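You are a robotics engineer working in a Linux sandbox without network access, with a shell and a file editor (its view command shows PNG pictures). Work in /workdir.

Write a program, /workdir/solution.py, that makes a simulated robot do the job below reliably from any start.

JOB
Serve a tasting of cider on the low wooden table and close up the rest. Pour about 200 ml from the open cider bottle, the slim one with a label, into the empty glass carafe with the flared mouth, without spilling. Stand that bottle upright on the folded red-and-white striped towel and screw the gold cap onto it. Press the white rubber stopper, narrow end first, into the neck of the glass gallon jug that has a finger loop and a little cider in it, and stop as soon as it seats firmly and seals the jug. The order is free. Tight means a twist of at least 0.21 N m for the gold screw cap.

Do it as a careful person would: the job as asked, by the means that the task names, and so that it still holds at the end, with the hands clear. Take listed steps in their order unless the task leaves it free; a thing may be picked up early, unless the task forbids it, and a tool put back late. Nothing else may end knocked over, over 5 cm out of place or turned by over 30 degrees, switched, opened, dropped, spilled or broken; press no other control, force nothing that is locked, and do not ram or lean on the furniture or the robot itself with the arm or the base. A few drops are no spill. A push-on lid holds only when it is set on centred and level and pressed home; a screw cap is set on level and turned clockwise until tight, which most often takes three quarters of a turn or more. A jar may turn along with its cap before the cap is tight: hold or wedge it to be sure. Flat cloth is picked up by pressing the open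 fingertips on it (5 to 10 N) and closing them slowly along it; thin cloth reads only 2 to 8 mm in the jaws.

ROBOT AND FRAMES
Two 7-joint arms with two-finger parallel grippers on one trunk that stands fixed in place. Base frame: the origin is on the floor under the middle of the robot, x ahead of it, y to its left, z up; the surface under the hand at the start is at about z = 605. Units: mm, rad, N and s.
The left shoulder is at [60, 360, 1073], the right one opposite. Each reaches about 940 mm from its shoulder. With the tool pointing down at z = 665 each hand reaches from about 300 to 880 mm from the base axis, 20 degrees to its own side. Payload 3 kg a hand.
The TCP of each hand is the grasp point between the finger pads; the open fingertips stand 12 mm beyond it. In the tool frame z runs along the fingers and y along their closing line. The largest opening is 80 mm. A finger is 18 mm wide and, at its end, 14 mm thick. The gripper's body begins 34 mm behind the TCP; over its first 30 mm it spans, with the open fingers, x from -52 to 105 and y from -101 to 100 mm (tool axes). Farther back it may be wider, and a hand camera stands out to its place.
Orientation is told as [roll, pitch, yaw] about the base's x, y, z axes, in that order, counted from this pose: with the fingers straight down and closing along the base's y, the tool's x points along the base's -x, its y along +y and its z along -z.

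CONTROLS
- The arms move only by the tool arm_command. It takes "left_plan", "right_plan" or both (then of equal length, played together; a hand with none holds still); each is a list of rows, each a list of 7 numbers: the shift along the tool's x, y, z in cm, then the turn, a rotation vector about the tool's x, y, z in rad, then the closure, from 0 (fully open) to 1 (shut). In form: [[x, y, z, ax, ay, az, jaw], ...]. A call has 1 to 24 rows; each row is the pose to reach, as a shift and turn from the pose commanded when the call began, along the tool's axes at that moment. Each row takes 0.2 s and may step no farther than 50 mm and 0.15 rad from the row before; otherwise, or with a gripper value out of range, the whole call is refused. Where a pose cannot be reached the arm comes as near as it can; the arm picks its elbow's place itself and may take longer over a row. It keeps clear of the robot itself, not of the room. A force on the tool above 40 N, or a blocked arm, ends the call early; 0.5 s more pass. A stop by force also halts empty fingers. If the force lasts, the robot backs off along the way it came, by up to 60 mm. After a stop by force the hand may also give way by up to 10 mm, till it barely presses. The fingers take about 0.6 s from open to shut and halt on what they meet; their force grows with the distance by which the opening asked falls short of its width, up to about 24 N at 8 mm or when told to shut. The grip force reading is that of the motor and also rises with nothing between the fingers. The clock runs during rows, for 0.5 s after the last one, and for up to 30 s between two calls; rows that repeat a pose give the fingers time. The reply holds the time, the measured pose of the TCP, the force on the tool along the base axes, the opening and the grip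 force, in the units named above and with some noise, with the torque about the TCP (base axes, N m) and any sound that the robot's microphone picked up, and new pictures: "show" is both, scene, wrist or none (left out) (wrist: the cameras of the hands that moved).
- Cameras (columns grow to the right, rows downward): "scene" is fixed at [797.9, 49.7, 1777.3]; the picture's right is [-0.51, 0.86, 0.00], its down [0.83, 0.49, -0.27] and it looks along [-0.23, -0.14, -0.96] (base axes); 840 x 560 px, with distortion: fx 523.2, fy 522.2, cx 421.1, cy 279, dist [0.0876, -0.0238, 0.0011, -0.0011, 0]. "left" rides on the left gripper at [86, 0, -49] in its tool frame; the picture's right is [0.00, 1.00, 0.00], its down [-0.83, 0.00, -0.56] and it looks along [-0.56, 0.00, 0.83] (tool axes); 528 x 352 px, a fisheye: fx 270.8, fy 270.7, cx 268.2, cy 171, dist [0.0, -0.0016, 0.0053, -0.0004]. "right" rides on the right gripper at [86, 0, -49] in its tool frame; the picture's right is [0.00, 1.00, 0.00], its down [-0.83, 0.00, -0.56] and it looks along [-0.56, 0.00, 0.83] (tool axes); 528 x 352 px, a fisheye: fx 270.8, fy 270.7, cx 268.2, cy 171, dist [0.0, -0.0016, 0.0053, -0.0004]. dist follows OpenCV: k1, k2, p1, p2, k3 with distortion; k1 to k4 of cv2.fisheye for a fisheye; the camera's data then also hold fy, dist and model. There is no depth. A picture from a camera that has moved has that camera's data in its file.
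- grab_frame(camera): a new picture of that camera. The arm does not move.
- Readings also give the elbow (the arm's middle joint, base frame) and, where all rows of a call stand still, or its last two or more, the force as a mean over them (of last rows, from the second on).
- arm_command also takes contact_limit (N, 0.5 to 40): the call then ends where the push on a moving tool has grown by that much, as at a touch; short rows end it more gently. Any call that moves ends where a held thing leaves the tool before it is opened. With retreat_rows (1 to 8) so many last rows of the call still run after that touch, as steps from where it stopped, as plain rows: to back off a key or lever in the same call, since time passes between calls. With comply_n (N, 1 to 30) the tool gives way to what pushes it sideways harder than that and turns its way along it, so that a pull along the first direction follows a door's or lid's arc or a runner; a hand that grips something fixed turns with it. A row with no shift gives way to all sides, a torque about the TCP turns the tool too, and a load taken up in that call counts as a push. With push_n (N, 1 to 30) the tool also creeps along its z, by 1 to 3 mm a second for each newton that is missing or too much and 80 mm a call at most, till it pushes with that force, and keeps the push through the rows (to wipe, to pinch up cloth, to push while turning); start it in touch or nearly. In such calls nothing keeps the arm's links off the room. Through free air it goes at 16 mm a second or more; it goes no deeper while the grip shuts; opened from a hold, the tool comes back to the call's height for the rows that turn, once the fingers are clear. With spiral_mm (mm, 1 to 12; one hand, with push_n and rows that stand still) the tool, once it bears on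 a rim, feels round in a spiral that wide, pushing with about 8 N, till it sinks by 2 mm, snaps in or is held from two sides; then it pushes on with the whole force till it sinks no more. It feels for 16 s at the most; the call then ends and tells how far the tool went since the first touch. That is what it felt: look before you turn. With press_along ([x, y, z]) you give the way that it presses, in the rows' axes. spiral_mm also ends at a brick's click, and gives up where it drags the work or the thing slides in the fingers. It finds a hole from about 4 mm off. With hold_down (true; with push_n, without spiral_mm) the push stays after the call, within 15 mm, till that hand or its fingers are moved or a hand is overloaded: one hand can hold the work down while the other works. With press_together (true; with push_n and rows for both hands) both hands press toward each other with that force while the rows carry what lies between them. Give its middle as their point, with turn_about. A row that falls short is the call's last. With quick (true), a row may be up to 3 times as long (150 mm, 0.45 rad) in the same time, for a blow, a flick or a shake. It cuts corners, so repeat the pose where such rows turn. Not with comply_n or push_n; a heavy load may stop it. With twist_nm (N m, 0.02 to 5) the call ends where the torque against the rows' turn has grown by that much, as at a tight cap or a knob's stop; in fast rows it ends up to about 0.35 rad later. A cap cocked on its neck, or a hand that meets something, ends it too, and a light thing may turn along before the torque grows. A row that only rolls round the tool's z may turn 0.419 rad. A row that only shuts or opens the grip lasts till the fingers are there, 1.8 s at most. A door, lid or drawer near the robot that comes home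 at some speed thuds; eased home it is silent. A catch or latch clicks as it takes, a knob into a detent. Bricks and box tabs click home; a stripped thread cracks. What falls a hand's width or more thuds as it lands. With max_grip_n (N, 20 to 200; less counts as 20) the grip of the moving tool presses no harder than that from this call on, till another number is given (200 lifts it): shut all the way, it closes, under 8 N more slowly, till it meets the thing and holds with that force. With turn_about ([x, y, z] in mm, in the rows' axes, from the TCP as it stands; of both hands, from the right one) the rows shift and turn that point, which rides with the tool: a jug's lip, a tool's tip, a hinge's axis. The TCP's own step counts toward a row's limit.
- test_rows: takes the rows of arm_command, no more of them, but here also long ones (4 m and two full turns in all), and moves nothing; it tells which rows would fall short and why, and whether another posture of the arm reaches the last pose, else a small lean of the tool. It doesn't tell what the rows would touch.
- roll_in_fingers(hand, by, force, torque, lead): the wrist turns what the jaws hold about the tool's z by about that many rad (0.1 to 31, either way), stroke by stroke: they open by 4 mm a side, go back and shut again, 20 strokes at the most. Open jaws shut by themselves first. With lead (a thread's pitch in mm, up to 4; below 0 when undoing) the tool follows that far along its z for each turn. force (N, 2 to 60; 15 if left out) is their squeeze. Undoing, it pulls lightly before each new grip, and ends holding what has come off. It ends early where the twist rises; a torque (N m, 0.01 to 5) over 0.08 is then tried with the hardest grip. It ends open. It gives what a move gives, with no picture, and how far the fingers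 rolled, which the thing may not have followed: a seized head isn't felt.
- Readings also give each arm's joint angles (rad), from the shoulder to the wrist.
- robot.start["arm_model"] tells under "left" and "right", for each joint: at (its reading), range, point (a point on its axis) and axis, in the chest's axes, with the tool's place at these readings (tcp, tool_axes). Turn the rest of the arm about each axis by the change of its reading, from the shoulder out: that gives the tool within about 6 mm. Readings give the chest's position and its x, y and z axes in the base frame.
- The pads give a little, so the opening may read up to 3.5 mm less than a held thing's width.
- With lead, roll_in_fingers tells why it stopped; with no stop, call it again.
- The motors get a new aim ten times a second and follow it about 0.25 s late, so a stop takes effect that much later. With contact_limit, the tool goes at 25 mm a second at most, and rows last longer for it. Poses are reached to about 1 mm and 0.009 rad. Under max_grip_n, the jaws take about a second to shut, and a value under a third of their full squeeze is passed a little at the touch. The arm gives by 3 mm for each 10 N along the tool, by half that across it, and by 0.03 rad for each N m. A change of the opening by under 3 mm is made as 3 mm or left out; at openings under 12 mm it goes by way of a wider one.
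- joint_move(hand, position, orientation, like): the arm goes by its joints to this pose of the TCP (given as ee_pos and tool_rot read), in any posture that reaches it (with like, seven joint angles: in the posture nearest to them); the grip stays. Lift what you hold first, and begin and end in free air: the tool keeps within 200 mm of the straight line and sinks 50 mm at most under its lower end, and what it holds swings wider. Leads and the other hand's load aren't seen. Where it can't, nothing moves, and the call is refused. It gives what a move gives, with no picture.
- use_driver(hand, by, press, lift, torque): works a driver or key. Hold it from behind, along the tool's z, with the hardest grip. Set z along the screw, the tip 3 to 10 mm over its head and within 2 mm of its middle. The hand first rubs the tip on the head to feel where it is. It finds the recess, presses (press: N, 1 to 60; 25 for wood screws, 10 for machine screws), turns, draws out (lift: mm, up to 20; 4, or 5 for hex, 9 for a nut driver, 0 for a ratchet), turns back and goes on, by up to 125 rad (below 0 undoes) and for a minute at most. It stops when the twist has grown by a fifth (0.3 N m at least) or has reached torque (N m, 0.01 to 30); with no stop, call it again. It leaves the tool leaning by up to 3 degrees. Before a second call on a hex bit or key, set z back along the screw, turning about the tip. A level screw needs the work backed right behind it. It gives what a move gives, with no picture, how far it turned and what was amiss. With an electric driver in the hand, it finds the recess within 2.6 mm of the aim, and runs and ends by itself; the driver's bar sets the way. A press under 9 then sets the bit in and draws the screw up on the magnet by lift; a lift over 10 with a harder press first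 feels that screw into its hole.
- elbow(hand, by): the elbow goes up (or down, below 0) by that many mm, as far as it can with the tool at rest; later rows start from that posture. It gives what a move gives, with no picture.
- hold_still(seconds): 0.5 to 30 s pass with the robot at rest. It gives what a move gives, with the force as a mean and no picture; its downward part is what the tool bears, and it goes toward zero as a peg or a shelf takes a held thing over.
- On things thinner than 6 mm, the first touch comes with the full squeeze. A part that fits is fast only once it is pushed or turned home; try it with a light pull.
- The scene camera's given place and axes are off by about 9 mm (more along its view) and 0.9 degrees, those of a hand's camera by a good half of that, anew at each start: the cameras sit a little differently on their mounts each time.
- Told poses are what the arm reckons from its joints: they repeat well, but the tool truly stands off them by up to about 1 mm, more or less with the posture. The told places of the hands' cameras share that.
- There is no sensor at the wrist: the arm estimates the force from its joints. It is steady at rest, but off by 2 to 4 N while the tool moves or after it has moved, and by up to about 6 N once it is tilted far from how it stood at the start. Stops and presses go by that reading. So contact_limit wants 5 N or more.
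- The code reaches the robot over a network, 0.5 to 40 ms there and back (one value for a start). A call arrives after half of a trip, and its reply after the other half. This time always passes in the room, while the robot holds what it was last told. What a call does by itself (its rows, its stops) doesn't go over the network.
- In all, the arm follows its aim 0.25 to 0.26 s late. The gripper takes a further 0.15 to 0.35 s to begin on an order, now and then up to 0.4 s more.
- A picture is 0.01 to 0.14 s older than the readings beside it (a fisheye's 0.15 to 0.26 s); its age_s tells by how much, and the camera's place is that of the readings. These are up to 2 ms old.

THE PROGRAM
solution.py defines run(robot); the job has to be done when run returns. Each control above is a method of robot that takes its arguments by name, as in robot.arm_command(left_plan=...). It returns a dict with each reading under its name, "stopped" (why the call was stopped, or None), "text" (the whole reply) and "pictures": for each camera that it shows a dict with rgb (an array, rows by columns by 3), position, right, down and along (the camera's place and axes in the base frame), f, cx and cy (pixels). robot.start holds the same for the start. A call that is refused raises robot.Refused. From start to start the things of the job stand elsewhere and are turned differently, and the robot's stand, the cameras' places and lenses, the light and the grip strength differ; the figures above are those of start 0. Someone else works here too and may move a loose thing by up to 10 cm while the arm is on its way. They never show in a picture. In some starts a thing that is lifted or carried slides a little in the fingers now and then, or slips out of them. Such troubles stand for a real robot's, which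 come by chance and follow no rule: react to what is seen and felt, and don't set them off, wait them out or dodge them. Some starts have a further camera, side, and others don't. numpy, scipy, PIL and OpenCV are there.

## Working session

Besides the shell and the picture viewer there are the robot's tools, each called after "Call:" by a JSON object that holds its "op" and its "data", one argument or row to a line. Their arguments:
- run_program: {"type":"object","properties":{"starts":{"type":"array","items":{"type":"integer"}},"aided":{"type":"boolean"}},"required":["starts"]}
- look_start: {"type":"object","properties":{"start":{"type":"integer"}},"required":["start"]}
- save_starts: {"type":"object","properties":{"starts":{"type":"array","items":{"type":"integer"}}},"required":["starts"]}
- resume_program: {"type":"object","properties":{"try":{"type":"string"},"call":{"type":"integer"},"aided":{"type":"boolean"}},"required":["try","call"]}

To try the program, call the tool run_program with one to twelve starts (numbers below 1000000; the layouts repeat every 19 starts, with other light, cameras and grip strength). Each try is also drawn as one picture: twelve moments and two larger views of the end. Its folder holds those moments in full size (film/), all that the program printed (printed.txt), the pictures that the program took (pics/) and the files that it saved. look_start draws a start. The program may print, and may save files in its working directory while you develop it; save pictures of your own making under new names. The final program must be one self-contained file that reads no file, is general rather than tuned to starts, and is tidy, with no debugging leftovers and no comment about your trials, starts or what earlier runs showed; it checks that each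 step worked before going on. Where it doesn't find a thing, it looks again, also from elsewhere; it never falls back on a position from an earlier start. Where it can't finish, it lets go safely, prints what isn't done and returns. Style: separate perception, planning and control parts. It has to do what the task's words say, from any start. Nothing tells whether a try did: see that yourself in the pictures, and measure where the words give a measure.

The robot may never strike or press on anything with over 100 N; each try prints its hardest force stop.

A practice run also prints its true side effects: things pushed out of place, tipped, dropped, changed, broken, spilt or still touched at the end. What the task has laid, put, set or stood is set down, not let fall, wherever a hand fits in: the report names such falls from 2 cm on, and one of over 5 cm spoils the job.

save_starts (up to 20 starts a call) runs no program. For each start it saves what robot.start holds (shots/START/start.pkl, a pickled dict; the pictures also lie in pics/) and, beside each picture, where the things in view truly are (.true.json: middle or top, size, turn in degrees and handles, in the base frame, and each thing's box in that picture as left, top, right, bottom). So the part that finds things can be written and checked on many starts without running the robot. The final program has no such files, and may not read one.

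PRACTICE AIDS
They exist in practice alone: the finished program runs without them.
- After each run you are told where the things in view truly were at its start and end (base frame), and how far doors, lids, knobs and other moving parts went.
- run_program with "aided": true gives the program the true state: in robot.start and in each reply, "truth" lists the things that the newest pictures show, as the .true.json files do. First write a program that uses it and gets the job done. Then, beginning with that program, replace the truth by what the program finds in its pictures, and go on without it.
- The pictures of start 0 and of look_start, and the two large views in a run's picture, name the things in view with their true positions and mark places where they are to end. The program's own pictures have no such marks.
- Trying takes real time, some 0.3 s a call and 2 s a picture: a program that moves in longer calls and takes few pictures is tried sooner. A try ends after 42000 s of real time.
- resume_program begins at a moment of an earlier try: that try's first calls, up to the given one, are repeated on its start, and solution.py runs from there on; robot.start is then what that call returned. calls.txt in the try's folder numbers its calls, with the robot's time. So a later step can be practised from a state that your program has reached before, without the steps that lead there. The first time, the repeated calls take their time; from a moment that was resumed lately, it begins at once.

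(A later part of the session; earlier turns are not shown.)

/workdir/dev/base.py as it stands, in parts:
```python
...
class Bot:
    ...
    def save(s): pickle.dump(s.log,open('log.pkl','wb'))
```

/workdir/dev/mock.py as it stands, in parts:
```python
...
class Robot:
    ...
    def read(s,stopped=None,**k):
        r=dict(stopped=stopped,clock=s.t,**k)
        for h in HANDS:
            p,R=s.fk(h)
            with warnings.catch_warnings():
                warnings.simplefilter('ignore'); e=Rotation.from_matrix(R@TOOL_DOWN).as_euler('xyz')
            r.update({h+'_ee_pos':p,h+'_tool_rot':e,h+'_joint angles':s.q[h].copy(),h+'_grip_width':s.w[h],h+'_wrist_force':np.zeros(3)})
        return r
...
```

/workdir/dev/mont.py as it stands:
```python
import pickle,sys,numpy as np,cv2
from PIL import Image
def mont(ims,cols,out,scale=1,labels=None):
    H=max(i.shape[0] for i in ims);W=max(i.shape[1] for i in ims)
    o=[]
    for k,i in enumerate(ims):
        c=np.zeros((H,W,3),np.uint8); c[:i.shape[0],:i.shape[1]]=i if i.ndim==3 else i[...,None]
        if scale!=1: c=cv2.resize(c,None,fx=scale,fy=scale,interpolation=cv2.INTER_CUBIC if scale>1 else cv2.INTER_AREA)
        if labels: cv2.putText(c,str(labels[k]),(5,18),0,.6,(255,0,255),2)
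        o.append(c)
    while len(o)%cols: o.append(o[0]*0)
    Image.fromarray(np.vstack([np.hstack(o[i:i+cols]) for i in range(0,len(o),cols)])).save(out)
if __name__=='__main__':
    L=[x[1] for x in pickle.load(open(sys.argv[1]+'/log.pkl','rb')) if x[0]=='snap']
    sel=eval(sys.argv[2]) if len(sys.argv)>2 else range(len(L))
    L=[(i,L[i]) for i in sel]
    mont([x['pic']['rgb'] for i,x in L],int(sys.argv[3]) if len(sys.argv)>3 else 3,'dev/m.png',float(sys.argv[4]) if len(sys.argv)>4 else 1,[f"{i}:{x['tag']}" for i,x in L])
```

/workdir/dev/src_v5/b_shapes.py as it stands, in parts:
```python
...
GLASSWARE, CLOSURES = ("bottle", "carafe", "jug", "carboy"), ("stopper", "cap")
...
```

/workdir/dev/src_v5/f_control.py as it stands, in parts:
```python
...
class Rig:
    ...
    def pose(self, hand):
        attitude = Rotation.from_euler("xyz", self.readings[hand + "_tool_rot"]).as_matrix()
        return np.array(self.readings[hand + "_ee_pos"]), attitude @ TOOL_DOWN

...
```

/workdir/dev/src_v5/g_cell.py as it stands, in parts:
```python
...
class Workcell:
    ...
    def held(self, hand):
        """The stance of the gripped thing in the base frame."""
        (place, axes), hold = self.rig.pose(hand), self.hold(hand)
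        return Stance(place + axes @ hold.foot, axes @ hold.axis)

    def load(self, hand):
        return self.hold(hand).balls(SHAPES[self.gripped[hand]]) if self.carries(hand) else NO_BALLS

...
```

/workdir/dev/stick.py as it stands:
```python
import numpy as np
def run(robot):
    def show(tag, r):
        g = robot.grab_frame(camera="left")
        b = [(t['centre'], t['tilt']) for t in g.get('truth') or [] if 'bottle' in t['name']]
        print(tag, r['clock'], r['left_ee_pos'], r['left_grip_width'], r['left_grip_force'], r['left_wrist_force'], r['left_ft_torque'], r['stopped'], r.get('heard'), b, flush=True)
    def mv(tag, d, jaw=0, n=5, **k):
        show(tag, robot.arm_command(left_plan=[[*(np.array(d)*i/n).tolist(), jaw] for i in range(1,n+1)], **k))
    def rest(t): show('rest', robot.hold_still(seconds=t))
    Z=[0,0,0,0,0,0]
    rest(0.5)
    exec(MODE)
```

```bash
cd /workdir; cat dev/tilt.py dev/mouthfit.py dev/hook.py dev/dry.py dev/offaim.py dev/ed.py dev/aim.py
```

```text
exec(open('/workdir/dev/aim.py').read().split("if __name__")[0])
def closure_in_fingers(view,name):
    view,shape,grip=view.in_tool_frame(),SHAPES[name],GRIPS[name]
    slides, x, y = combinations(np.arange(-6, 18, 0.5), [-1.2, 0.0, 1.2], [-0.7, 0.0, 0.7])
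    fits=[]
    arm=PIV[name]
    for tilt in np.radians(np.arange(-45,46,3.)):
        frame=turn([0,tilt,0])@grip.frame
        feet=grip.stance(slides).point(arm)+np.c_[x,y,0*x]-arm*frame[:,2]
        sc=outline_match([view],shape,feet,frame,0.8)[0]-0.002*np.abs(slides)
        fits.append((sc.max(),np.degrees(tilt),slides[sc.argmax()]-SEEMING_SLIDE,x[sc.argmax()]))
    return np.array(max(fits)),fits[15][0]
PIV={'cap':9.,'stopper':29.}
if __name__=='__main__':
  for run,ns,name in(('035_start310',['248','260','266','268','276'],'cap'),('034_start305',['063','083','087','088','138','141'],'stopper')):
    for n in ns:
        t=time.time(); r=closure_in_fingers(hv(run,n+'_right',dataset(run)['cal'],name),name); print(run,n,r,round(time.time()-t,2))
  for f in sorted(glob.glob('runs/03[01]_*/log.pkl')):
    run=f.split('/')[1]; L=load(run)
    for name in CLOSURES:
        S=[x for x in L if x['cam']=='right' and x['gripped'].get('right')==name and 'set_on_mouth' in x['tag'] and 'find_rim' not in x['tag']]
        print(run,name,*[f"| {tr(x).get(name,{}).get('tilt')} {closure_in_fingers(xview(x),name)[0]} {slide_of_closure(xview(x),name):.1f}" for x in S])
exec(open('/workdir/dev/aim.py').read().split("if __name__")[0])
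D=pickle.load(open('dev/mouths.pkl','rb'))
for d in D: d['views']=[View(p,*c,b) for p,c,b in d['looks']]
V310=[hv('035_start310',n+'_right',dataset('035_start310')['cal'],'cap') for n in('255','259')]
_om=outline_match
def outline_match(views,shape,feet,*a):
    if not isinstance(shape,list): return _om(views,shape,feet,*a)
    r=[_om(views,s,feet,*a) for w,s in shape]; return sum(w*x[0] for (w,s),x in zip(shape,r)),r[0][1]
def test(ves,model,tag):
    E=[];S=[];E2=[]
    for d in D:
        if d['ves']!=ves: continue
        s=crossed_bearings(d['views'],model,d['xy'],d['z']); S.append(s.score)
        if d['z']<606: E.append((d['A'].T@np.r_[s.xy-d['true'][:2],0])[:2])
    E=np.array(E); x=crossed_bearings(V310,model,np.array([594.5,117]),618.).xy if ves=='bottle' else ''
    print(ves,tag,len(E),'mean',E.mean(0),'sd',E.std(0),'max',np.linalg.norm(E,axis=1).max().round(1),'score',np.min(S).round(2),np.mean(S).round(2),x,flush=True)
def neck(r,ring=True,lo=215,sp=5.):
    prof=[(215,r+10),(240,r+2),(250,r),(280,r)]; prof=[p for p in prof if p[0]>=lo]
    return Shape(prof,[(280,r-.2,24)] if ring else [],sp)
if __name__=='__main__':
  test('bottle',MOUTHS['bottle'],'old')
  for r in(13.5,14,14.5):
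    test('bottle',neck(r),f'r{r}')
    test('bottle',neck(r,lo=250,sp=2.5),f'short r{r}')
    test('bottle',[(1,neck(r,lo=250,sp=2.5)),(.5,neck(r-4.5,lo=250,sp=2.5))],f'short+inner r{r}')
    test('bottle',[(1,neck(r,lo=250,sp=2.5)),(-.5,neck(r+3,lo=250,sp=2.5))],f'short-outer r{r}')
    test('bottle',[(1,neck(r,lo=250,sp=2.5)),(.5,neck(r-4.5,lo=250,sp=2.5)),(-.5,neck(r+3,lo=250,sp=2.5))],f'short both r{r}')
  test('jug',MOUTHS['jug'],'old')
  for dr in(.5,1,1.5):
    test('jug',Shape([(285,20.5+dr),(305,22+dr)],[(305,20.5+dr,32)],5.),f'+{dr}')
    test('jug',Shape([(285,20+dr),(305,20.5+dr)],[(305,20.5+dr,32)],2.5),f'b+{dr}')


# ---- DEV HOOK ----
import pickle,time,sys,traceback
np.set_printoptions(precision=2,suppress=True,linewidth=220)
LOG=[]; TR={}; CTX={}
SHORT={'dry cider bottle':'bottle','folded tea towel':'towel','gallon jug with bung':'jug','gold screw cap':'cap','rubber bung':'stopper','receiving carboy':'carboy'}
def where(d=2):
    f=sys._getframe(d); out=[]
    while f and len(out)<5:
        n=f.f_code.co_name
        if n not in('call','rows','picture','<listcomp>','attempt','run','_run','<module>','w','wrapper') and f.f_globals is globals(): out.append(n)
        f=f.f_back
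    return '<'.join(out)
def say(*a): print(f"[{CTX['rig'].readings['clock']:6.1f} #{CTX['n']}]",*a,flush=True,file=CTX.get('f') or CTX.setdefault('f',open('trace.txt','w')))
def note_truth(rig,tr):
    for t in tr or []:
        n=SHORT.get(t['name'],t['name']); c=np.array(t['centre']); cell=CTX.get('cell')
        held=[h for h,g in cell.gripped.items() if g==n] if cell else []
        if held:
            p,R=rig.pose(held[0]); k=('in',n); rel=R.T@(c-p)
            if k not in TR or np.linalg.norm(rel-TR[k])>2.2: say('TRUE hold',n,rel.round(1),'tilt',t['tilt'],'z',t['foot_top_z']); TR[k]=rel
            TR[n]=c
        else:
            TR.pop(('in',n),None)
            if n not in TR or np.linalg.norm(c-TR[n])>2.5: say('TRUE',n,TR.get(n),'->',c,'tilt',t['tilt'],t['foot_top_z'],'tcp',rig.pose('left')[0].round(),rig.pose('right')[0].round(),where(3)); TR[n]=c
_call=Rig.call
def call(self,control,**a):
    CTX['rig']=self; CTX['n']=CTX.get('n',0)+1
    r=_call(self,control,**a)
    if 'leave_bottle' in where(): say('leave',self.pose('left')[0],self.force('left'),self.opening('left'))
    if r or self.readings.get('heard'): say(control,where(),'STOP',(r or '')[:90],'HEARD',self.readings.get('heard'),self.pose('left')[0],self.pose('right')[0],{k:self.readings[k] for k in('fingers rolled','strokes') if k in self.readings})
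    return r
Rig.call=call
def picture(self,camera):
    CTX['n']=CTX.get('n',0)+1
    rep=self.robot.grab_frame(camera=camera); cell=CTX['cell']
    LOG.append(('snap',dict(tag=where(),n=CTX['n'],cam=camera,pic=dict(rep['pictures'][camera]),truth=rep.get('truth'),state={k:v for k,v in self.readings.items() if k not in('pictures','truth','arm_model')},places=dict(cell.places),gripped=dict(cell.gripped),slides=dict(cell.slides),lean=cell.lean,cal=cell.cameras[camera] if camera in HANDS else None)))
    note_truth(self,rep.get('truth'))
    return rep['pictures'][camera]
Rig.picture=picture
_init=Workcell.__init__
def init(self,robot): _init(self,robot); CTX['cell']=self; CTX['rig']=self.rig; CTX['n']=0
Workcell.__init__=init
def traced(owner,name,show=lambda r,a:''):
    f=owner[name] if isinstance(owner,dict) else getattr(owner,name)
    def w(*a,**k):
        t=time.process_time()
        try: r=f(*a,**k)
        except Trouble as e: say('!!',name,e); raise
        s=show(r,a)
        if s is not None: say(name,s,f'cpu {time.process_time()-t:.1f}')
        return r
    if isinstance(owner,dict): w.__name__=name; owner[name]=w
    else: setattr(owner,name,w)
G=globals()
traced(Workcell,'survey',lambda r,a:{k:v.round(1).tolist() for k,v in a[0].places.items()})
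traced(Workcell,'locate',lambda r,a:(a[1],a[0].places[a[1]]))
traced(Workcell,'confirm',lambda r,a:(a[2],r.xy,round(r.score,2)))
traced(Pour,'serve')
traced(Workcell,'take_hold',lambda r,a:(a[2],r,a[0].rig.opening(a[1]),a[0].rig.readings[a[1]+'_grip_force'],a[0].rig.pose(a[1])[0]))
traced(G,'slide_of_closure',lambda r,a:(a[1],round(r,1)) if abs(r)>2 else None)
traced(Workcell,'bottle_slide',lambda r,a:r)
traced(G,'closure_attitude',lambda r,a:(a[1],r.middle,np.degrees([r.tilt,r.bearing]).round(),round(float(r.score),2)))
traced(Rig,'lower',lambda r,a:(r,a[0].pose(a[1])[0]))
traced(G,'cider_in_carafe',lambda r,a:(round(r,1),np.degrees(np.arccos(-CTX['rig'].pose('left')[1][2,0])).round(1)))
traced(G,'crossed_bearings',lambda r,a:(r.xy,round(r.score,2)))
traced(G,'seems_moved',lambda r,a:a[1] if r else None)
for n in('take_closure','set_on_mouth','stopper_jug','take_bottle','lower_bottle','put_closure_down','leave_bottle','screw_tight','square_cap','empty_hands','stand_for_capping','cap_bottle','stand_on_towel'): traced(G,n)
for n in('plan_pour','plan_standing'): traced(G,n,lambda r,a:(len(r[0]),r[0].room[:1],r[0].play[:1]))
traced(G,'plan_lookout',lambda r,a:(len(r[0]),r[1][r[0].option].min() if len(r[0]) else None))
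_run=run
def run(robot):
    try: _run(robot)
    except Exception: traceback.print_exc(file=sys.stdout)
    finally:
        pickle.dump(LOG,open('log.pkl','wb')); say('END peak MB',__import__('resource').getrusage(0).ru_maxrss//1024)
DRY_TILT=np.radians(64)
def fill(self):
    for a in (62,64,62,64):
        self.rig.rest(3); self.tilt_to(np.radians(a))
    self.measure(); self.cell.view('left'); self.volume=200.
Pour.fill=fill
_ch=Workcell.check_hold
def check_hold(self,hand,*a):
    if hand=='left': self.view('left')
    return _ch(self,hand,*a)
Workcell.check_hold=check_hold
_th=Workcell.take_hold
def take_hold(self,hand,name,*a):
    r=_th(self,hand,name,*a)
    if hand=='left': self.view('left')
    return r
Workcell.take_hold=take_hold

_fr=find_rim
def find_rim(cell,name,vessel,looks):
    rim,yaw=_fr(cell,name,vessel,looks)
    k=int(cell.rig.robot.start['pictures']['scene']['position'][0]*10)%3-1
    if name=='cap' and k and not CTX.get('off'):
        CTX['off']=1; say('DEV aim off',k); rim=rim+k*2.5*from_above(yaw)[:,0]
    return rim,yaw
_sq=square_cap
def square_cap(cell,rim):
    _sq(cell,rim); cell.view('right')
    say('SQUARED',[(t['centre'],t['tilt']) for t in LOG[-1][1]['truth'] if 'cap' in t['name'] or 'cider' in t['name']])
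def sub(path, old, new, count=1):
    path=path if path.startswith('/') else '/workdir/'+path
    s=open(path).read()
    assert old in s, (path, old[:60])
    open(path,'w').write(s.replace(old,new,count))
def between(path, start, end, new):
    path=path if path.startswith('/') else '/workdir/'+path
    s=open(path).read(); a=s.index(start); b=s.index(end,a)
    open(path,'w').write(s[:a]+new+s[b:])
exec(open('/workdir/dev/wet.py').read())
def tool(p):
    A=squared_up(np.c_[p['right'],p['down'],p['along']])@CAMERA_AXES.T; return p['position']-A@CAMERA_PLACE,A
def hv(run,n,C,name='stopper'):
    p=pic(run,n); P,A=tool(p)
    return View(p,*C,placed(np.vstack([finger_balls(GRIPS[name].width),GRIPS[name].stance().balls(SHAPES[name])]),P,A))
JUG={'032_start302':(558,-287),'032_start303':(626,-306),'034_start304':(466,-342),'034_start305':(441,-334),'034_start306':(683,-247),'034_start307':(648,-347)}
if __name__=='__main__':
  for run,j in JUG.items():
    C=dataset(run)['cal']; j=np.array(j,float); print(run,C[0])
    for n in names(run,'right')[7:26]:
        P,A=tool(pic(run,n))
        if np.linalg.norm(P[:2]-j)<30 and P[2]<1050:
            v=hv(run,n,C); s=refined([v],MOUTHS['jug'],j,9.0)
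            print('  ',n,'tcp-true',P[:2]-j,round(P[2],1),'yaw',round(np.degrees(yaw_of(A))),'mouth-true',s.xy-j,round(s.score,2),'slide',slide_of_closure(v,'stopper'))
  run='034_start305'; C=dataset(run)['cal']
  ims=[]
  for n in ['054','063','070','074','077','083','087','119','138']:
      v=hv(run,n+'_right',C); P,A=tool(v.picture); im=draw(v,MOUTHS['jug'],at_height(np.array([441,-334.]),605),K=3)
      im=draw(v,SHAPES['stopper'],P+A@GRIPS['stopper'].foot,A@GRIPS['stopper'].frame,K=3,im=im,col=(0,255,0))
      ims.append(label(im[330:1056,460:1150],n))
  Image.fromarray(np.vstack([np.hstack(ims[i:i+3]) for i in(0,3,6)])).resize((1552,1633)).save('/tmp/m.png')
```

```bash
cd /workdir; sed -n 250,285p runs/035_start310/calls.txt | cut -c1-260; ls runs/035_start310/pics | tail -30; cat runs/035_start310/printed.txt; cat dev/wet.py | head -60
```

```text
250 351.6 s arm_command
251 353.2 s arm_command
252 354.9 s arm_command
253 356.4 s arm_command
254 358.2 s joint_move
255 359.9 s joint_move
256 361.5 s joint_move
257 362.5 s hold_still
258 362.5 s grab_frame
259 362.5 s grab_frame
260 364.6 s arm_command
261 366.7 s joint_move
262 368.3 s joint_move
219_right.json
219_right.png
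223_right.json
223_right.png
235_right.json
235_right.png
238_right.json
238_right.png
241_right.json
241_right.png
248_right.json
248_right.png
250_right.json
250_right.png
255_right.json
255_right.png
259_right.json
259_right.png
260_right.json
260_right.png
266_right.json
266_right.png
268_right.json
268_right.png
276_right.json
276_right.png
289_left.json
289_left.png
290_right.json
290_right.png
The carafe holds about 197 ml.
src=open('/workdir/dev/level.py').read().split("if __name__")[0]; exec(src)
WET={'032_start302':(512,45),'032_start303':(627,10)}
if os.path.exists('dev/wet.json'): WET=json.load(open('dev/wet.json'))
def dataset(run):
    f=f'dev/wet_{run}.pkl'
    if not os.path.exists(f):
        if run=='16':
            L0,L=load('010_start16'),load('012_start16')
            d=dict(cal=CAL[16,'right'],true=np.array([566,-33.]),empty=L0[12]['pic'],pics=[x['pic'] for x in L0[26:30]+L if x['cam']=='right'],t=[x['state']['clock'] for x in L0[26:30]+L if x['cam']=='right'])
            d['found']=find(views(16),'carafe',area_around(d['true'],20),{}).xy
        else:
            C={c:cal(run,c) for c in HANDS}; ws=watch(run); true=np.array(WET[run],float)
            vs=[View(p,*C[c],own_balls(p)) for c in HANDS for p in [pic(run,n) for n in names(run,c)[1:6]]]
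            alln=sorted(names(run,'left')[1:]+names(run,'right')[1:]); ts=[float(l.split()[1]) for l in open(f'runs/{run}/calls.txt') if 'grab_frame' in l]
            d=dict(cal=C['right'],true=true,empty=pic(run,ws[3]),pics=[pic(run,n) for n in ws[4:]],t=[ts[alln.index(n)] for n in ws[4:]])
            s=find(vs,'carafe',area_around(true,20),{}); d['found']=s.xy if s.score>.6 else true
        pickle.dump(d,open(f,'wb'))
    return pickle.load(open(f,'rb'))
def plot(curves,x,ylim,w=600,h=400,title=''):
    im=np.full((h,w,3),255,np.uint8); X=lambda v:((np.asarray(v)-x[0])/(x[-1]-x[0])*(w-1)); Y=lambda v:(ylim[1]-np.asarray(v))/(ylim[1]-ylim[0])*(h-1)
    for t in np.arange(np.ceil(x[0]/5)*5,x[-1],5): cv2.line(im,(int(X(t)),0),(int(X(t)),h),(220,220,220)); cv2.putText(im,str(int(t)),(int(X(t)),h-4),0,.4,(0,0,0))
    cv2.line(im,(0,int(Y(0))),(w,int(Y(0))),(150,150,150))
    for c,col in zip(curves,[(230,120,0),(0,0,200),(0,150,0),(200,0,200),(0,0,0),(0,180,180)]): cv2.polylines(im,[np.c_[X(x),Y(c)].astype(np.int32)],False,col,1,cv2.LINE_AA)
    cv2.putText(im,title,(5,15),0,.5,(0,0,0)); return im
```

```bash
cd /workdir; python3 -c "
from PIL import Image
import numpy as np
ims=[Image.open(f'runs/035_start310/pics/{n}_right.png').convert('RGB').crop((140,100,400,352)).resize((520,504)) for n in ('260','266','268','276')]
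Image.fromarray(np.hstack([np.array(i) for i in ims])).save('/tmp/m.png')"; cat src/e_moves.py
```

```text
YAWS = np.radians(np.arange(-180, 180, 10.0))
APPROACH = 60.0           # straight way of the open hand onto the bottle
HOVER = 200.0             # of the open hand over the start of that way
LIFT = 50.0
CLEAR_Z = 1000.0          # a hand that points down passes over the glassware from this height on
LIP_RADIUS = 12.0
TILT_OVER_MOUTH = np.radians(55)
LAST_TILT = np.radians(96)
OVER_MOUTH = 45.0         # of a held closure while the hand looks at the mouth
STROKE = 2.4              # rad that the wrist turns the cap by in one go
LOWEST_GRASP = 16.5       # of a leaning hand's TCP over the table
LEANS = (0.0, -0.38, 0.45, 0.85)          # of a hand that comes down on a closure; farther, it would meet the table
# Leans as the hand grips a closure and as it sets it down: pairs that turn it up, and pairs that only move it.
MOVING_LEANS = np.array([(-0.38, 1.0), (0.85, -0.38), (-0.15, 1.0), *zip(LEANS, LEANS)])


def pick(route, option):
    """One option's poses out of a route that has a pose for each option."""
    return [(place[option] if np.ndim(place) == 2 else place, axes[option] if np.ndim(axes) == 3 else axes)
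            for place, axes in route]


def raised(pose, height):
    return pose[0] + height * UP, pose[1]


def holding_pose(name, foot, yaw, hold=None):
    """Tool pose that has the held thing upright with its foot at a point."""
    axes = (from_the_side if name == "bottle" else from_above)(yaw)
    return foot - axes @ (hold or GRIPS[name].stance()).foot, axes


def backed_off(pose):
    return pose[0] - APPROACH * pose[1][..., 2] + 20 * UP, pose[1]


def pouring_pose(carafe, yaw, way, tilt, hold):
    """Tool pose for the bottle rolled by tilt to one side (way), its lip over or on its way to the carafe."""
    yaw, way = np.broadcast_arrays(yaw, way)
    forward = -way[..., None] * from_the_side(yaw)[..., 1]
    axes = from_the_side(yaw) @ about_z(way * tilt)
    lip = hold.point(SHAPES["bottle"].height) - way[..., None] * [0.0, LIP_RADIUS, 0.0]
    share = min(tilt / TILT_OVER_MOUTH, 1.0)
    ahead = np.interp(share, [0, 0.5, 1], [-115, -53, 0])
    over_rim = SHAPES["carafe"].height + 13 + 37 / np.tan(np.clip(tilt, TILT_OVER_MOUTH, np.pi / 2))
    height = np.interp(share, [0.3, 1], [SHAPES["bottle"].height + LIFT, over_rim])
    return at_height(carafe, TABLE_Z + height) + forward * ahead - (axes @ lip[..., None])[..., 0], axes


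def tilting_route(carafe, yaw, way, first, last, hold, step=0.24):
    tilts = np.linspace(first, last, 2 + int(abs(last - first) / step))[1:]
    return [pouring_pose(carafe, yaw, way, tilt, hold) for tilt in tilts]


def rolling_route(pose, angle):
    return [(pose[0], pose[1] @ about_z(part)) for part in np.linspace(0, angle, 2 + int(abs(angle)))[1:]]


def plan_descent(planner, name, poses):
    """Ways to come straight down into each of the poses, at the cap or the stopper."""
    choices = planner.entering(at_height(poses[0], CLEAR_Z), poses[1], 6)
    return planner.following(planner.following(choices, [raised(poses, 60)]), [poses], (name,))


def moving_grasps(attitude):
    """Poses to grip a tipped or cramped closure in, the leans to set it down at, and a price for each."""
    askew, pair = combinations(YAWS, np.arange(len(MOVING_LEANS)))
    first, last = MOVING_LEANS[pair].T
    useful = (first == last) | (attitude.tilt == np.pi) | (attitude.tilt > 0) & (np.abs(askew) < 0.2)
    place = at_height(attitude.middle, max(attitude.middle[2] + 4, TABLE_Z + LOWEST_GRASP))
    axes = from_above(attitude.bearing + askew - np.pi * (last > first), first)
    price = 60 * np.abs(np.sin(2 * askew) * np.sin(attitude.tilt)) + 20 * np.abs(first) - 300 * np.abs(last - first)
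    return (place, axes[useful]), last[useful], price[useful]


def plan_closing(planner, name, vessel, foot, hold, looks):
    """Ways to look at a mouth from sides a quarter turn apart, then to set the closure on it."""
    rim = foot + SHAPES[vessel].height * UP
    above = [holding_pose(name, rim + OVER_MOUTH * UP, YAWS - back * np.pi / 2, hold) for back in range(looks)[::-1]]
    seat = holding_pose(name, rim - 15 * UP, YAWS, hold)
    route = above + [seat] + (rolling_route(seat, STROKE) if name == "cap" else [])
    return planner.following(planner.entering(*raised(above[0], 25), 8), route, (vessel,)), above


def plan_pour(planner, choices, carafe, hold):
    """Ways to carry the lifted bottle beside the carafe and tilt it, with their route, yaw and way."""
    _, yaw, way = combinations(choices.option, YAWS[::2], [1.0, -1.0])
    found, route = planner.carrying(choices.fork(len(YAWS)), pouring_pose(carafe, yaw, way, 0.0, hold),
                                    tilting_route(carafe, yaw, way, 0.0, LAST_TILT, hold), ("carafe",))
    return found, route, yaw, way


def plan_standing(planner, choices, spots, hold, touching=(), leaving=False):
    """Ways to carry the lifted bottle over one of the spots and lower it, with their route and foot."""
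    _, spot, yaw = combinations(choices.option, np.arange(len(spots)), YAWS[::2] if len(spots) > 1 else YAWS)
    feet = np.array(spots)[spot]
    down = holding_pose("bottle", feet, yaw, hold)
    onward = [down] + ([backed_off(down), raised(backed_off(down), HOVER)] if leaving else [])
    found, route = planner.carrying(choices.fork(len(yaw) // len(choices)), raised(down, LIFT), onward, touching)
    return found, route, feet


def plan_bottle_grasp(planner, foot):
    """Ways to take the bottle from the side and lift it, one option for each of YAWS."""
    grasp = holding_pose("bottle", foot, YAWS)
    choices = planner.following(planner.entering(*raised(backed_off(grasp), HOVER)), [backed_off(grasp)])
    return planner.ranked(planner.following(choices, [grasp, raised(grasp, LIFT)], ("bottle",)))


def plan_lookout(planner, target, points, blockers, elevations, distances, earlier=(), descent=0.0):
    """Ways to camera poses around the target, priced for what hides the points and for eyes used earlier."""
    bearing, elevation, distance = combinations(YAWS, elevations, distances)
    toward_eye = heading(bearing) * np.cos(elevation)[:, None] + np.outer(np.sin(elevation), UP)
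    eyes = target + distance[:, None] * toward_eye
    lines = points - eyes[:, None]
    offsets = blockers[:, :3] - eyes[:, None]
    along = lines @ offsets.transpose(0, 2, 1)
    lengths = (lines ** 2).sum(-1, keepdims=True)
    share = np.clip(along / lengths, 0, (TABLE_Z - eyes[:, None, 2:]) / np.minimum(lines[..., 2:], -1))
    gaps = np.sqrt(np.abs((offsets ** 2).sum(-1)[:, None] - 2 * share * along + share ** 2 * lengths)) - blockers[:, 3]
    cost = 150 * ramp(gaps.min(-1, initial=np.inf), 15, 0).mean(1)
    cost += (distance - distances[0]) / 15 + 80 * np.abs(elevation - elevations[0])
    for eye in earlier:
        cost += 80 * ramp(toward_eye @ unit(eye - target), 0.45, 1.0)
    pose = looking(eyes, target, UP)
    return planner.following(planner.entering(*raised(pose, descent), 5), [pose]), cost, pose


def plan_watch(planner, carafe, yaw, pouring_arm):
    """Ways to a low camera pose that shows the foot of the carafe and the side of the bottle tilted with that yaw."""
    target = at_height(carafe, TABLE_Z + 125)
    points = np.vstack([at_height(grid_around(carafe, 35, 35), TABLE_Z + z) for z in (10, 45)])
    others = [standing(xy).balls(SHAPES[name]) for name, xy in planner.places if name in ("jug", "carboy", *CLOSURES)]
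    return plan_lookout(planner, target, points, np.vstack([pouring_arm, *others]), (0.12, 0.22), (330, 390, 280),
                        target + heading(yaw + np.array([0.5, 1.0, 1.5]) * np.pi), descent=200)
```

View /tmp/m.png

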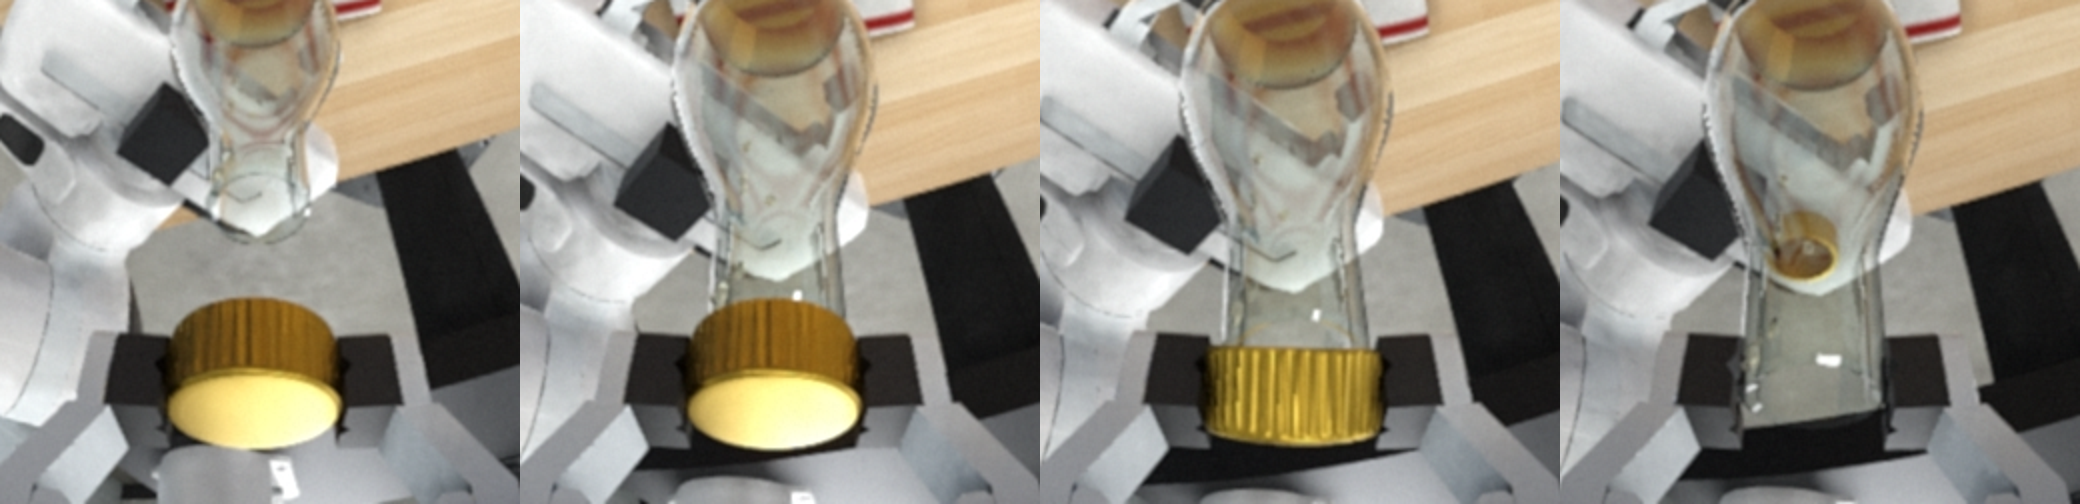

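```bash
cd /workdir; ls runs | sed 's/_start.*//' | uniq -c | tail -20; echo; for f in runs/0{2,3}*/trace.txt; do grep -c "set_on_mouth  cpu\|!! set_on_mouth" $f; done | paste -sd+ | bc; grep -l "feel_for_mouth" runs/0*/trace.txt; for f in $(grep -l "feel_for_mouth" runs/0*/trace.txt); do echo == $f; grep -B4 -A6 "feel_for_mouth" $f | cut -c1-250; done | head -150
```

```text
      1 016
      1 017
      4 018
     12 019
      1 020
      1 021
      1 022
      1 023
      2 024
      2 025
     12 026
      2 027
      2 028
      1 029
     12 030
     12 031
      2 032
      1 033
      4 034
      4 035

runs/031_start215/trace.txt
runs/031_start220/trace.txt
runs/031_start221/trace.txt
runs/031_start222/trace.txt
runs/031_start223/trace.txt
runs/031_start226/trace.txt
runs/031_start227/trace.txt
runs/031_start228/trace.txt
runs/031_start229/trace.txt
== runs/031_start215/trace.txt
[ 253.6 #183] take_closure  cpu 1.1
[ 265.2 #192] crossed_bearings (array([594.59, 118.1 ]), np.float64(1.68)) cpu 0.0
[ 265.2 #192] DEV aim off 1
[ 271.1 #196] arm_command glide<set_on_mouth<cap_bottle STOP stopped in row 10 (right hand): the force on the tool changed by as much as was asked; the HEARD None [591.4 121.5 747.8] [596.2 117.7 914.3] {}
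[ 276.7 #198] arm_command feel_for_mouth<set_on_mouth<cap_bottle STOP stopped in row 5 (right hand): it sank and bears again, or is held from two sides; the com HEARD None [591.5 121.6 745.5] [595.4 118.3 906.1] {}
[ 276.7 #199] TRUE hold bottle [-15.5   1.3   2.7] tilt 0 z [620.0, 901.0]
[ 276.7 #199] TRUE hold cap [-0.8 -0.5  4.1] tilt 9 z [890.0, 914.0]
[ 276.7 #199] slide_of_closure ('cap', np.float64(-2.8)) cpu 0.0
[ 276.7 #199] set_on_mouth  cpu 0.6
[ 294.3 #210] slide_of_closure ('cap', np.float64(-2.8)) cpu 0.0
[ 294.3 #210] square_cap  cpu 0.1
== runs/031_start220/trace.txt
[ 258.6 #187] take_closure  cpu 1.1
[ 270.0 #196] crossed_bearings (array([562.35,  86.04]), np.float64(1.76)) cpu 0.0
[ 270.0 #196] DEV aim off 1
[ 277.7 #202] arm_command glide<set_on_mouth<cap_bottle STOP stopped in row 12 (right hand): the force on the tool changed by as much as was asked; the HEARD None [558.8  89.6 736.2] [563.   84.6 900.3] {}
[ 287.9 #204] arm_command feel_for_mouth<set_on_mouth<cap_bottle STOP stopped in row 5 (right hand): it sank and bears again, or is held from two sides; the com HEARD None [558.5  90.  736. ] [559.7  86.9 890.4] {}
[ 287.9 #205] set_on_mouth  cpu 0.7
[ 287.9 #205] square_cap  cpu 0.0
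[ 287.9 #206] SQUARED [([559.0, 88.0, 745.0], 0), ([559.0, 88.0, 883.0], 0)]
[ 316.2 #207] roll_in_fingers screw_tight<cap_bottle STOP the twist at the wrist rose to the torque asked for HEARD None [558.6  89.9 735.9] [559.6  88.2 887.4] {'fingers rolled': 4.259, 'strokes': 4}
[ 317.8 #208] screw_tight  cpu 0.0
[ 317.8 #208] cap_bottle  cpu 5.9
== runs/031_start221/trace.txt
[ 261.8 #184] take_closure  cpu 1.2
[ 273.4 #193] crossed_bearings (array([557.33,  87.39]), np.float64(1.75)) cpu 0.0
[ 273.4 #193] DEV aim off 1
[ 280.9 #199] arm_command glide<set_on_mouth<cap_bottle STOP stopped in row 11 (right hand): the force on the tool changed by as much as was asked; the HEARD None [557.9  89.7 735.4] [559.6  86.2 901.1] {}
[ 285.0 #201] arm_command feel_for_mouth<set_on_mouth<cap_bottle STOP stopped in row 5 (right hand): it sank and bears again, or is held from two sides; the com HEARD None [557.8  89.9 735.4] [558.7  87.6 890.8] {}
[ 285.0 #202] set_on_mouth  cpu 0.7
[ 285.0 #202] square_cap  cpu 0.0
[ 285.0 #203] SQUARED [([559.0, 88.0, 745.0], 0), ([559.0, 88.0, 883.0], 0)]
[ 320.5 #204] roll_in_fingers screw_tight<cap_bottle STOP the twist at the wrist rose to the torque asked for HEARD None [557.7  90.  735.4] [558.5  87.4 889.4] {'fingers rolled': 4.52, 'strokes': 5}
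[ 322.2 #205] screw_tight  cpu 0.0
[ 322.2 #205] cap_bottle  cpu 6.3
== runs/031_start222/trace.txt
[ 260.9 #185] take_closure  cpu 1.3
[ 274.0 #195] crossed_bearings (array([559.29, 221.14]), np.float64(1.69)) cpu 0.0
[ 274.0 #195] DEV aim off -1
[ 281.8 #201] arm_command glide<set_on_mouth<cap_bottle STOP stopped in row 12 (right hand): the force on the tool changed by as much as was asked; the HEARD None [557.3 223.8 735.1] [558.7 223.5 899.9] {}
[ 287.0 #203] arm_command feel_for_mouth<set_on_mouth<cap_bottle STOP stopped in row 5 (right hand): it sank and bears again, or is held from two sides; the com HEARD None [557.2 223.8 735.1] [558.5 220.8 889.9] {}
[ 287.0 #204] set_on_mouth  cpu 0.8
[ 287.0 #204] square_cap  cpu 0.0
[ 287.0 #205] SQUARED [([558.0, 222.0, 745.0], 0), ([558.0, 222.0, 883.0], 0)]
[ 314.3 #206] roll_in_fingers screw_tight<cap_bottle STOP the twist at the wrist rose to the torque asked for HEARD None [557.1 224.  734.8] [558.1 221.3 886.9] {'fingers rolled': 4.643, 'strokes': 4}
[ 315.8 #207] screw_tight  cpu 0.0
[ 315.8 #207] cap_bottle  cpu 6.9
== runs/031_start223/trace.txt
[ 248.6 #176] take_closure  cpu 1.2
[ 260.3 #185] crossed_bearings (array([514.33,  87.08]), np.float64(1.78)) cpu 0.0
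[ 260.3 #185] DEV aim off -1
[ 268.2 #191] arm_command glide<set_on_mouth<cap_bottle STOP stopped in row 12 (right hand): the force on the tool changed by as much as was asked; the HEARD None [514.6  89.4 735.3] [512.4  88.  899.3] {}
[ 273.4 #193] arm_command feel_for_mouth<set_on_mouth<cap_bottle STOP stopped in row 5 (right hand): it sank and bears again, or is held from two sides; the com HEARD None [514.7  89.4 735.3] [514.8  86.7 889.5] {}
[ 273.4 #194] set_on_mouth  cpu 0.7
[ 273.4 #194] square_cap  cpu 0.0
[ 273.4 #195] SQUARED [([515.0, 87.0, 745.0], 0), ([515.0, 87.0, 883.0], 0)]
[ 309.1 #196] roll_in_fingers screw_tight<cap_bottle STOP the twist at the wrist rose to the torque asked for HEARD None [514.7  89.5 735.3] [515.3  86.6 886.6] {'fingers rolled': 4.52, 'strokes': 5}
[ 310.7 #197] screw_tight  cpu 0.1
[ 310.7 #197] cap_bottle  cpu 6.8
== runs/031_start226/trace.txt
[ 261.6 #184] take_closure  cpu 1.2
[ 274.6 #194] crossed_bearings (array([558.86, 175.33]), np.float64(1.74)) cpu 0.0
[ 274.6 #194] DEV aim off 1
[ 282.5 #200] arm_command glide<set_on_mouth<cap_bottle STOP stopped in row 12 (right hand): the force on the tool changed by as much as was asked; the HEARD None [556.6 180.3 735.3] [558.8 173.6 899.2] {}
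[ 288.8 #202] arm_command feel_for_mouth<set_on_mouth<cap_bottle STOP stopped in row 5 (right hand): it sank and bears again, or is held from two sides; the com HEARD None [556.4 180.6 735.2] [557.7 176.9 889.1] {}
[ 288.8 #203] set_on_mouth  cpu 0.7
[ 288.8 #203] square_cap  cpu 0.0
[ 288.8 #204] SQUARED [([558.0, 178.0, 745.0], 0), ([558.0, 178.0, 883.0], 0)]
[ 315.9 #205] roll_in_fingers screw_tight<cap_bottle STOP the twist at the wrist rose to the torque asked for HEARD None [556.5 180.4 735.2] [557.7 177.4 886.6] {'fingers rolled': 4.468, 'strokes': 4}
[ 317.4 #206] screw_tight  cpu 0.0
[ 317.4 #206] cap_bottle  cpu 6.3
== runs/031_start227/trace.txt
[ 257.5 #184] take_closure  cpu 1.1
[ 270.7 #194] crossed_bearings (array([561.63, 133.96]), np.float64(1.72)) cpu 0.0
[ 270.7 #194] DEV aim off 1
[ 278.5 #200] arm_command glide<set_on_mouth<cap_bottle STOP stopped in row 12 (right hand): the force on the tool changed by as much as was asked; the HEARD None [557.9 134.4 735. ] [563.4 132.  899.3] {}
[ 292.9 #202] arm_command feel_for_mouth<set_on_mouth<cap_bottle STOP stopped in row 5 (right hand): it sank and bears again, or is held from two sides; the com HEARD None [557.8 134.3 735. ] [558.6 132.8 889.5] {}
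[ 292.9 #203] set_on_mouth  cpu 0.7
[ 292.9 #203] square_cap  cpu 0.0
[ 292.9 #204] SQUARED [([559.0, 132.0, 745.0], 0), ([559.0, 132.0, 883.0], 0)]
[ 321.7 #205] roll_in_fingers screw_tight<cap_bottle STOP the twist at the wrist rose to the torque asked for HEARD None [557.8 134.6 735. ] [559.3 133.  887.3] {'fingers rolled': 4.712, 'strokes': 4}
[ 323.2 #206] screw_tight  cpu 0.0
[ 323.2 #206] cap_bottle  cpu 6.3
== runs/031_start228/trace.txt
[ 257.4 #179] take_closure  cpu 1.2
[ 269.0 #188] crossed_bearings (array([557.66, 132.45]), np.float64(1.75)) cpu 0.0
[ 269.0 #188] DEV aim off -1
[ 274.5 #191] arm_command glide<set_on_mouth<cap_bottle STOP stopped in row 11 (right hand): the force on the tool changed by as much as was asked; the HEARD None [557.8 134.2 735.9] [555.6 133.8 899.4] {}
[ 279.0 #193] arm_command feel_for_mouth<set_on_mouth<cap_bottle STOP stopped in row 5 (right hand): it sank and bears again, or is held from two sides; the com HEARD None [557.8 134.2 735.9] [557.6 133.4 889.5] {}
[ 279.0 #194] set_on_mouth  cpu 0.7
[ 279.0 #194] square_cap  cpu 0.0
[ 279.0 #195] SQUARED [([559.0, 133.0, 745.0], 0), ([559.0, 133.0, 883.0], 0)]
[ 314.2 #196] roll_in_fingers screw_tight<cap_bottle STOP the twist at the wrist rose to the torque asked for HEARD None [557.6 134.2 735.9] [558.2 133.1 886.8] {'fingers rolled': 4.52, 'strokes': 5}
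[ 315.7 #197] screw_tight  cpu 0.0
[ 315.7 #197] cap_bottle  cpu 7.1
== runs/031_start229/trace.txt
[ 261.8 #186] take_closure  cpu 1.2
[ 273.4 #195] crossed_bearings (array([558.43, 132.03]), np.float64(1.73)) cpu 0.0
[ 273.4 #195] DEV aim off -1
[ 279.8 #199] arm_command glide<set_on_mouth<cap_bottle STOP stopped in row 12 (right hand): the force on the tool changed by as much as was asked; the HEARD None [557.3 134.4 734.9] [556.3 134.6 899.6] {}
[ 284.6 #201] arm_command feel_for_mouth<set_on_mouth<cap_bottle STOP stopped in row 5 (right hand): it sank and bears again, or is held from two sides; the com HEARD None [557.3 134.3 734.9] [558.4 132.4 889.8] {}
[ 284.6 #202] set_on_mouth  cpu 0.6
[ 284.6 #202] square_cap  cpu 0.0
[ 284.6 #203] SQUARED [([559.0, 132.0, 745.0], 0), ([559.0, 132.0, 883.0], 0)]
[ 321.3 #204] roll_in_fingers screw_tight<cap_bottle STOP the twist at the wrist rose to the torque asked for HEARD None [557.  134.5 734.8] [558.9 131.9 886.8] {'fingers rolled': 4.346, 'strokes': 5}
[ 323.0 #205] screw_tight  cpu 0.1
[ 323.0 #205] cap_bottle  cpu 7.0bash: bc: command not found
grep: runs/02*/trace.txt: No such file or directory
```

```bash
cd /workdir; cat dev/lib.py; cat dev/level.py | head -40; cat dev/st.sh; du -sh runs; df -h /workdir | tail -1
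```

```text
import sys,glob,pickle,json,time,os
sys.path.insert(0,'/workdir/dev'); os.chdir('/workdir')
for _f in sorted(glob.glob('/workdir/src/[a-z]_*.py')): exec(compile(open(_f).read(),_f,'exec'))
from mont import mont
np.set_printoptions(precision=2,suppress=True,linewidth=200)
RUNS={s:(f'004_start{s}' if s in(2,4) else f'005_start{s}' if s<14 else f'006_start{s}') for s in range(19)}
def load(run): return [x[1] for x in pickle.load(open(f'runs/{run}/log.pkl','rb')) if x[0]=='snap']
START=pickle.load(open('shots/16/start.pkl','rb')); ARMS={h:Arm(START,h) for h in HANDS}
def truth(s):
    T={}
    for c in('scene','left','right'):
        for t in json.load(open(f'shots/{s}/pics/000_{c}.true.json'))['things']: T[t['name']]=np.array(t['centre'][:2])
    return dict(bottle=T['dry cider bottle'],carafe=T['carafe'],jug=T['gallon jug with bung'],towel=T['folded tea towel'])
def blockers(x):
    st=x['state']; h=x['cam']; out=[]
    for k in HANDS:
        X,r=ARMS[k].balls(np.array(st[k+'_joint angles'])); b=np.c_[X[0],r]; out.append(b[len(TOOL_BALLS):] if k==h else b)
    R=Rotation.from_euler('xyz',st[h+'_tool_rot']).as_matrix()@TOOL_DOWN
    return np.vstack(out+[placed(finger_balls(st[h+'_grip_width']),np.array(st[h+'_ee_pos']),R)])
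CAL=pickle.load(open('dev/cal.pkl','rb')) if os.path.exists('dev/cal.pkl') else {}
def mkview(x,s): return View(x['pic'],*CAL[s,x['cam']],blockers(x))
def views(s): return [mkview(x,s) for x in load(RUNS[s]) if x['tag'].startswith('sv')]
SHORT={'dry cider bottle':'bottle','folded tea towel':'towel','gallon jug with bung':'jug','gold screw cap':'cap','rubber bung':'stopper','receiving carboy':'carboy'}
def tr(x): return {SHORT.get(t['name'],t['name']):t for t in x['truth'] or []}
def pose(x,h='left'): st=x['state']; return np.array(st[h+'_ee_pos']),Rotation.from_euler('xyz',st[h+'_tool_rot']).as_matrix()@TOOL_DOWN
def xview(x,extra=NO_BALLS): return View(x['pic'],*x['cal'],np.vstack([blockers(x),extra]))
def draw(v,sh,foot,fr=np.eye(3),K=2,im=None,col=(255,0,255)):
    P,N,W=sh.outline(((v.eye-foot)@fr)[None]); P=P[0]@fr.T+foot; px=v.project(P)
    if im is None: im=cv2.resize(v.picture['rgb'],None,fx=K,fy=K,interpolation=cv2.INTER_CUBIC)
    for p,w,s in zip(px,W[0],v.shows(P,px)):
        if w>0 and np.abs(p).max()<1e4: cv2.circle(im,tuple(np.round((p+.5)*K-.5).astype(int)),1,col if s else (0,0,255),-1)
    return im
def label(im,t): im=np.ascontiguousarray(im); cv2.putText(im,t,(5,18),0,.6,(255,255,0),2); return im
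# python3 dev/level.py RUN carafe_x carafe_y : zoomed carafe before/after the pour with height ticks
import sys
exec(open('/workdir/dev/lib.py').read())
from PIL import Image
def pic(run,name):
    j=json.load(open(f'runs/{run}/pics/{name}.json')); j['rgb']=np.array(Image.open(f'runs/{run}/pics/{name}.png').convert('RGB'))
    for k in('position','right','down','along'): j[k]=np.array(j[k])
    return j
def own_balls(p,opening=80):
    A=squared_up(np.c_[p['right'],p['down'],p['along']])@CAMERA_AXES.T
    return placed(finger_balls(opening),p['position']-A@CAMERA_PLACE,A)
def names(run,cam): return sorted(os.path.basename(f)[:-4] for f in glob.glob(f'runs/{run}/pics/*_{cam}.png'))
def cal(run,cam='right'):
    ps=[pic(run,n) for n in names(run,cam)[1:6]]
    return calibrate([View(p,balls=own_balls(p)) for p in ps])
def watch(run):
    ns=names(run,'right'); P=np.array([json.load(open(f'runs/{run}/pics/{n}.json'))['position'] for n in ns])
    d=cdist(P,P)<1.5; k=d.sum(1).argmax(); return [n for n,a in zip(ns,d[k]) if a]
if __name__=='__main__':
    run=sys.argv[1]; c=np.array([float(a) for a in sys.argv[2:4]])
    C=cal(run); ws=watch(run); print(C,ws)
    vs=[View(pic(run,n),*C) for n in ws]
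    print('eye',vs[-1].eye,'dist',np.linalg.norm(vs[-1].eye[:2]-c))
    e=carafe_walls(vs[3],c)
    print([round(cider_in_carafe(carafe_walls(v,c),e)) for v in vs[3:]])
    out=[]
    for v in (vs[3],vs[-1]):
        K=7; m=v.project(at_height(c,TABLE_Z+25)); x0,y0=int(m[0]-62),int(m[1]-55)
        im=cv2.resize(np.pad(v.picture['rgb'],((100,100),(100,100),(0,0)))[y0+100:y0+210,x0+100:x0+224],None,fx=K,fy=K,interpolation=cv2.INTER_CUBIC)
        b=np.arctan2(*(v.eye[:2]-c)[::-1])
        for h in (0,6,20,30,37,50):
            for a in (-1.45,0,1.45):
                p=(v.project(at_height(c,TABLE_Z+h)+(48 if h==0 else 45.3)*heading(np.array(b+a)))-[x0,y0]+.5)*K
                cv2.line(im,(int(p[0]-8),int(p[1])),(int(p[0]+8),int(p[1])),(255,0,255) if h!=37 else (0,200,255),1)
                cv2.putText(im,str(h),(int(p[0]+10),int(p[1]+4)),0,.4,(255,0,255),1)
        out.append(im)
    Image.fromarray(np.hstack(out)).save(f'/tmp/level_{run}.png')
#!/bin/bash
cd /workdir; cp dev/stick.py solution.py; echo "MODE='''$1'''" >> solution.py
2.9G	runs
/dev/vda        252G  4.7G   77G   6% /
```

```bash
cd /workdir; cat > dev/held.py <<'EOF'
exec(open('/workdir/dev/aim.py').read().split("if __name__")[0])
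out=[]
for f in sorted(glob.glob('runs/0[23]*/log.pkl')):
    run=f.split('/')[1]
    if int(run[:3])<26: continue
    try: L=load(run)
    except Exception as e: print(run,e); continue
    for x in L:
        name=x['gripped'].get('right')
        if x['cam']=='right' and name and x.get('lean') is None and name in tr(x) and x['cal']:
            t=tr(x)[name]; P,A=pose(x,'right')
            out.append(dict(run=run,n=x['n'],tag=x['tag'],name=name,pic=x['pic'],cal=x['cal'],rel=A.T@(np.array(t['centre'])-P),tilt=t['tilt'],opening=x['state']['right_grip_width']))
pickle.dump(out,open('dev/held.pkl','wb')); print(len(out))
for name in CLOSURES:
    S=[d for d in out if d['name']==name]; print(name,len(S),np.bincount([min(int(d['tilt']),40) for d in S]))
EOF
python3 dev/held.py; ls -la dev/held.pkl
```

```text
519
stopper 265 [200  61   1   0   3]
cap 254 [210  38   2   0   0   0   1   0   0   1   0   0   1   0   0   0   0   1]
-rw-r--r-- 1 agent agent 289714555 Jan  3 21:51 dev/held.pkl
```

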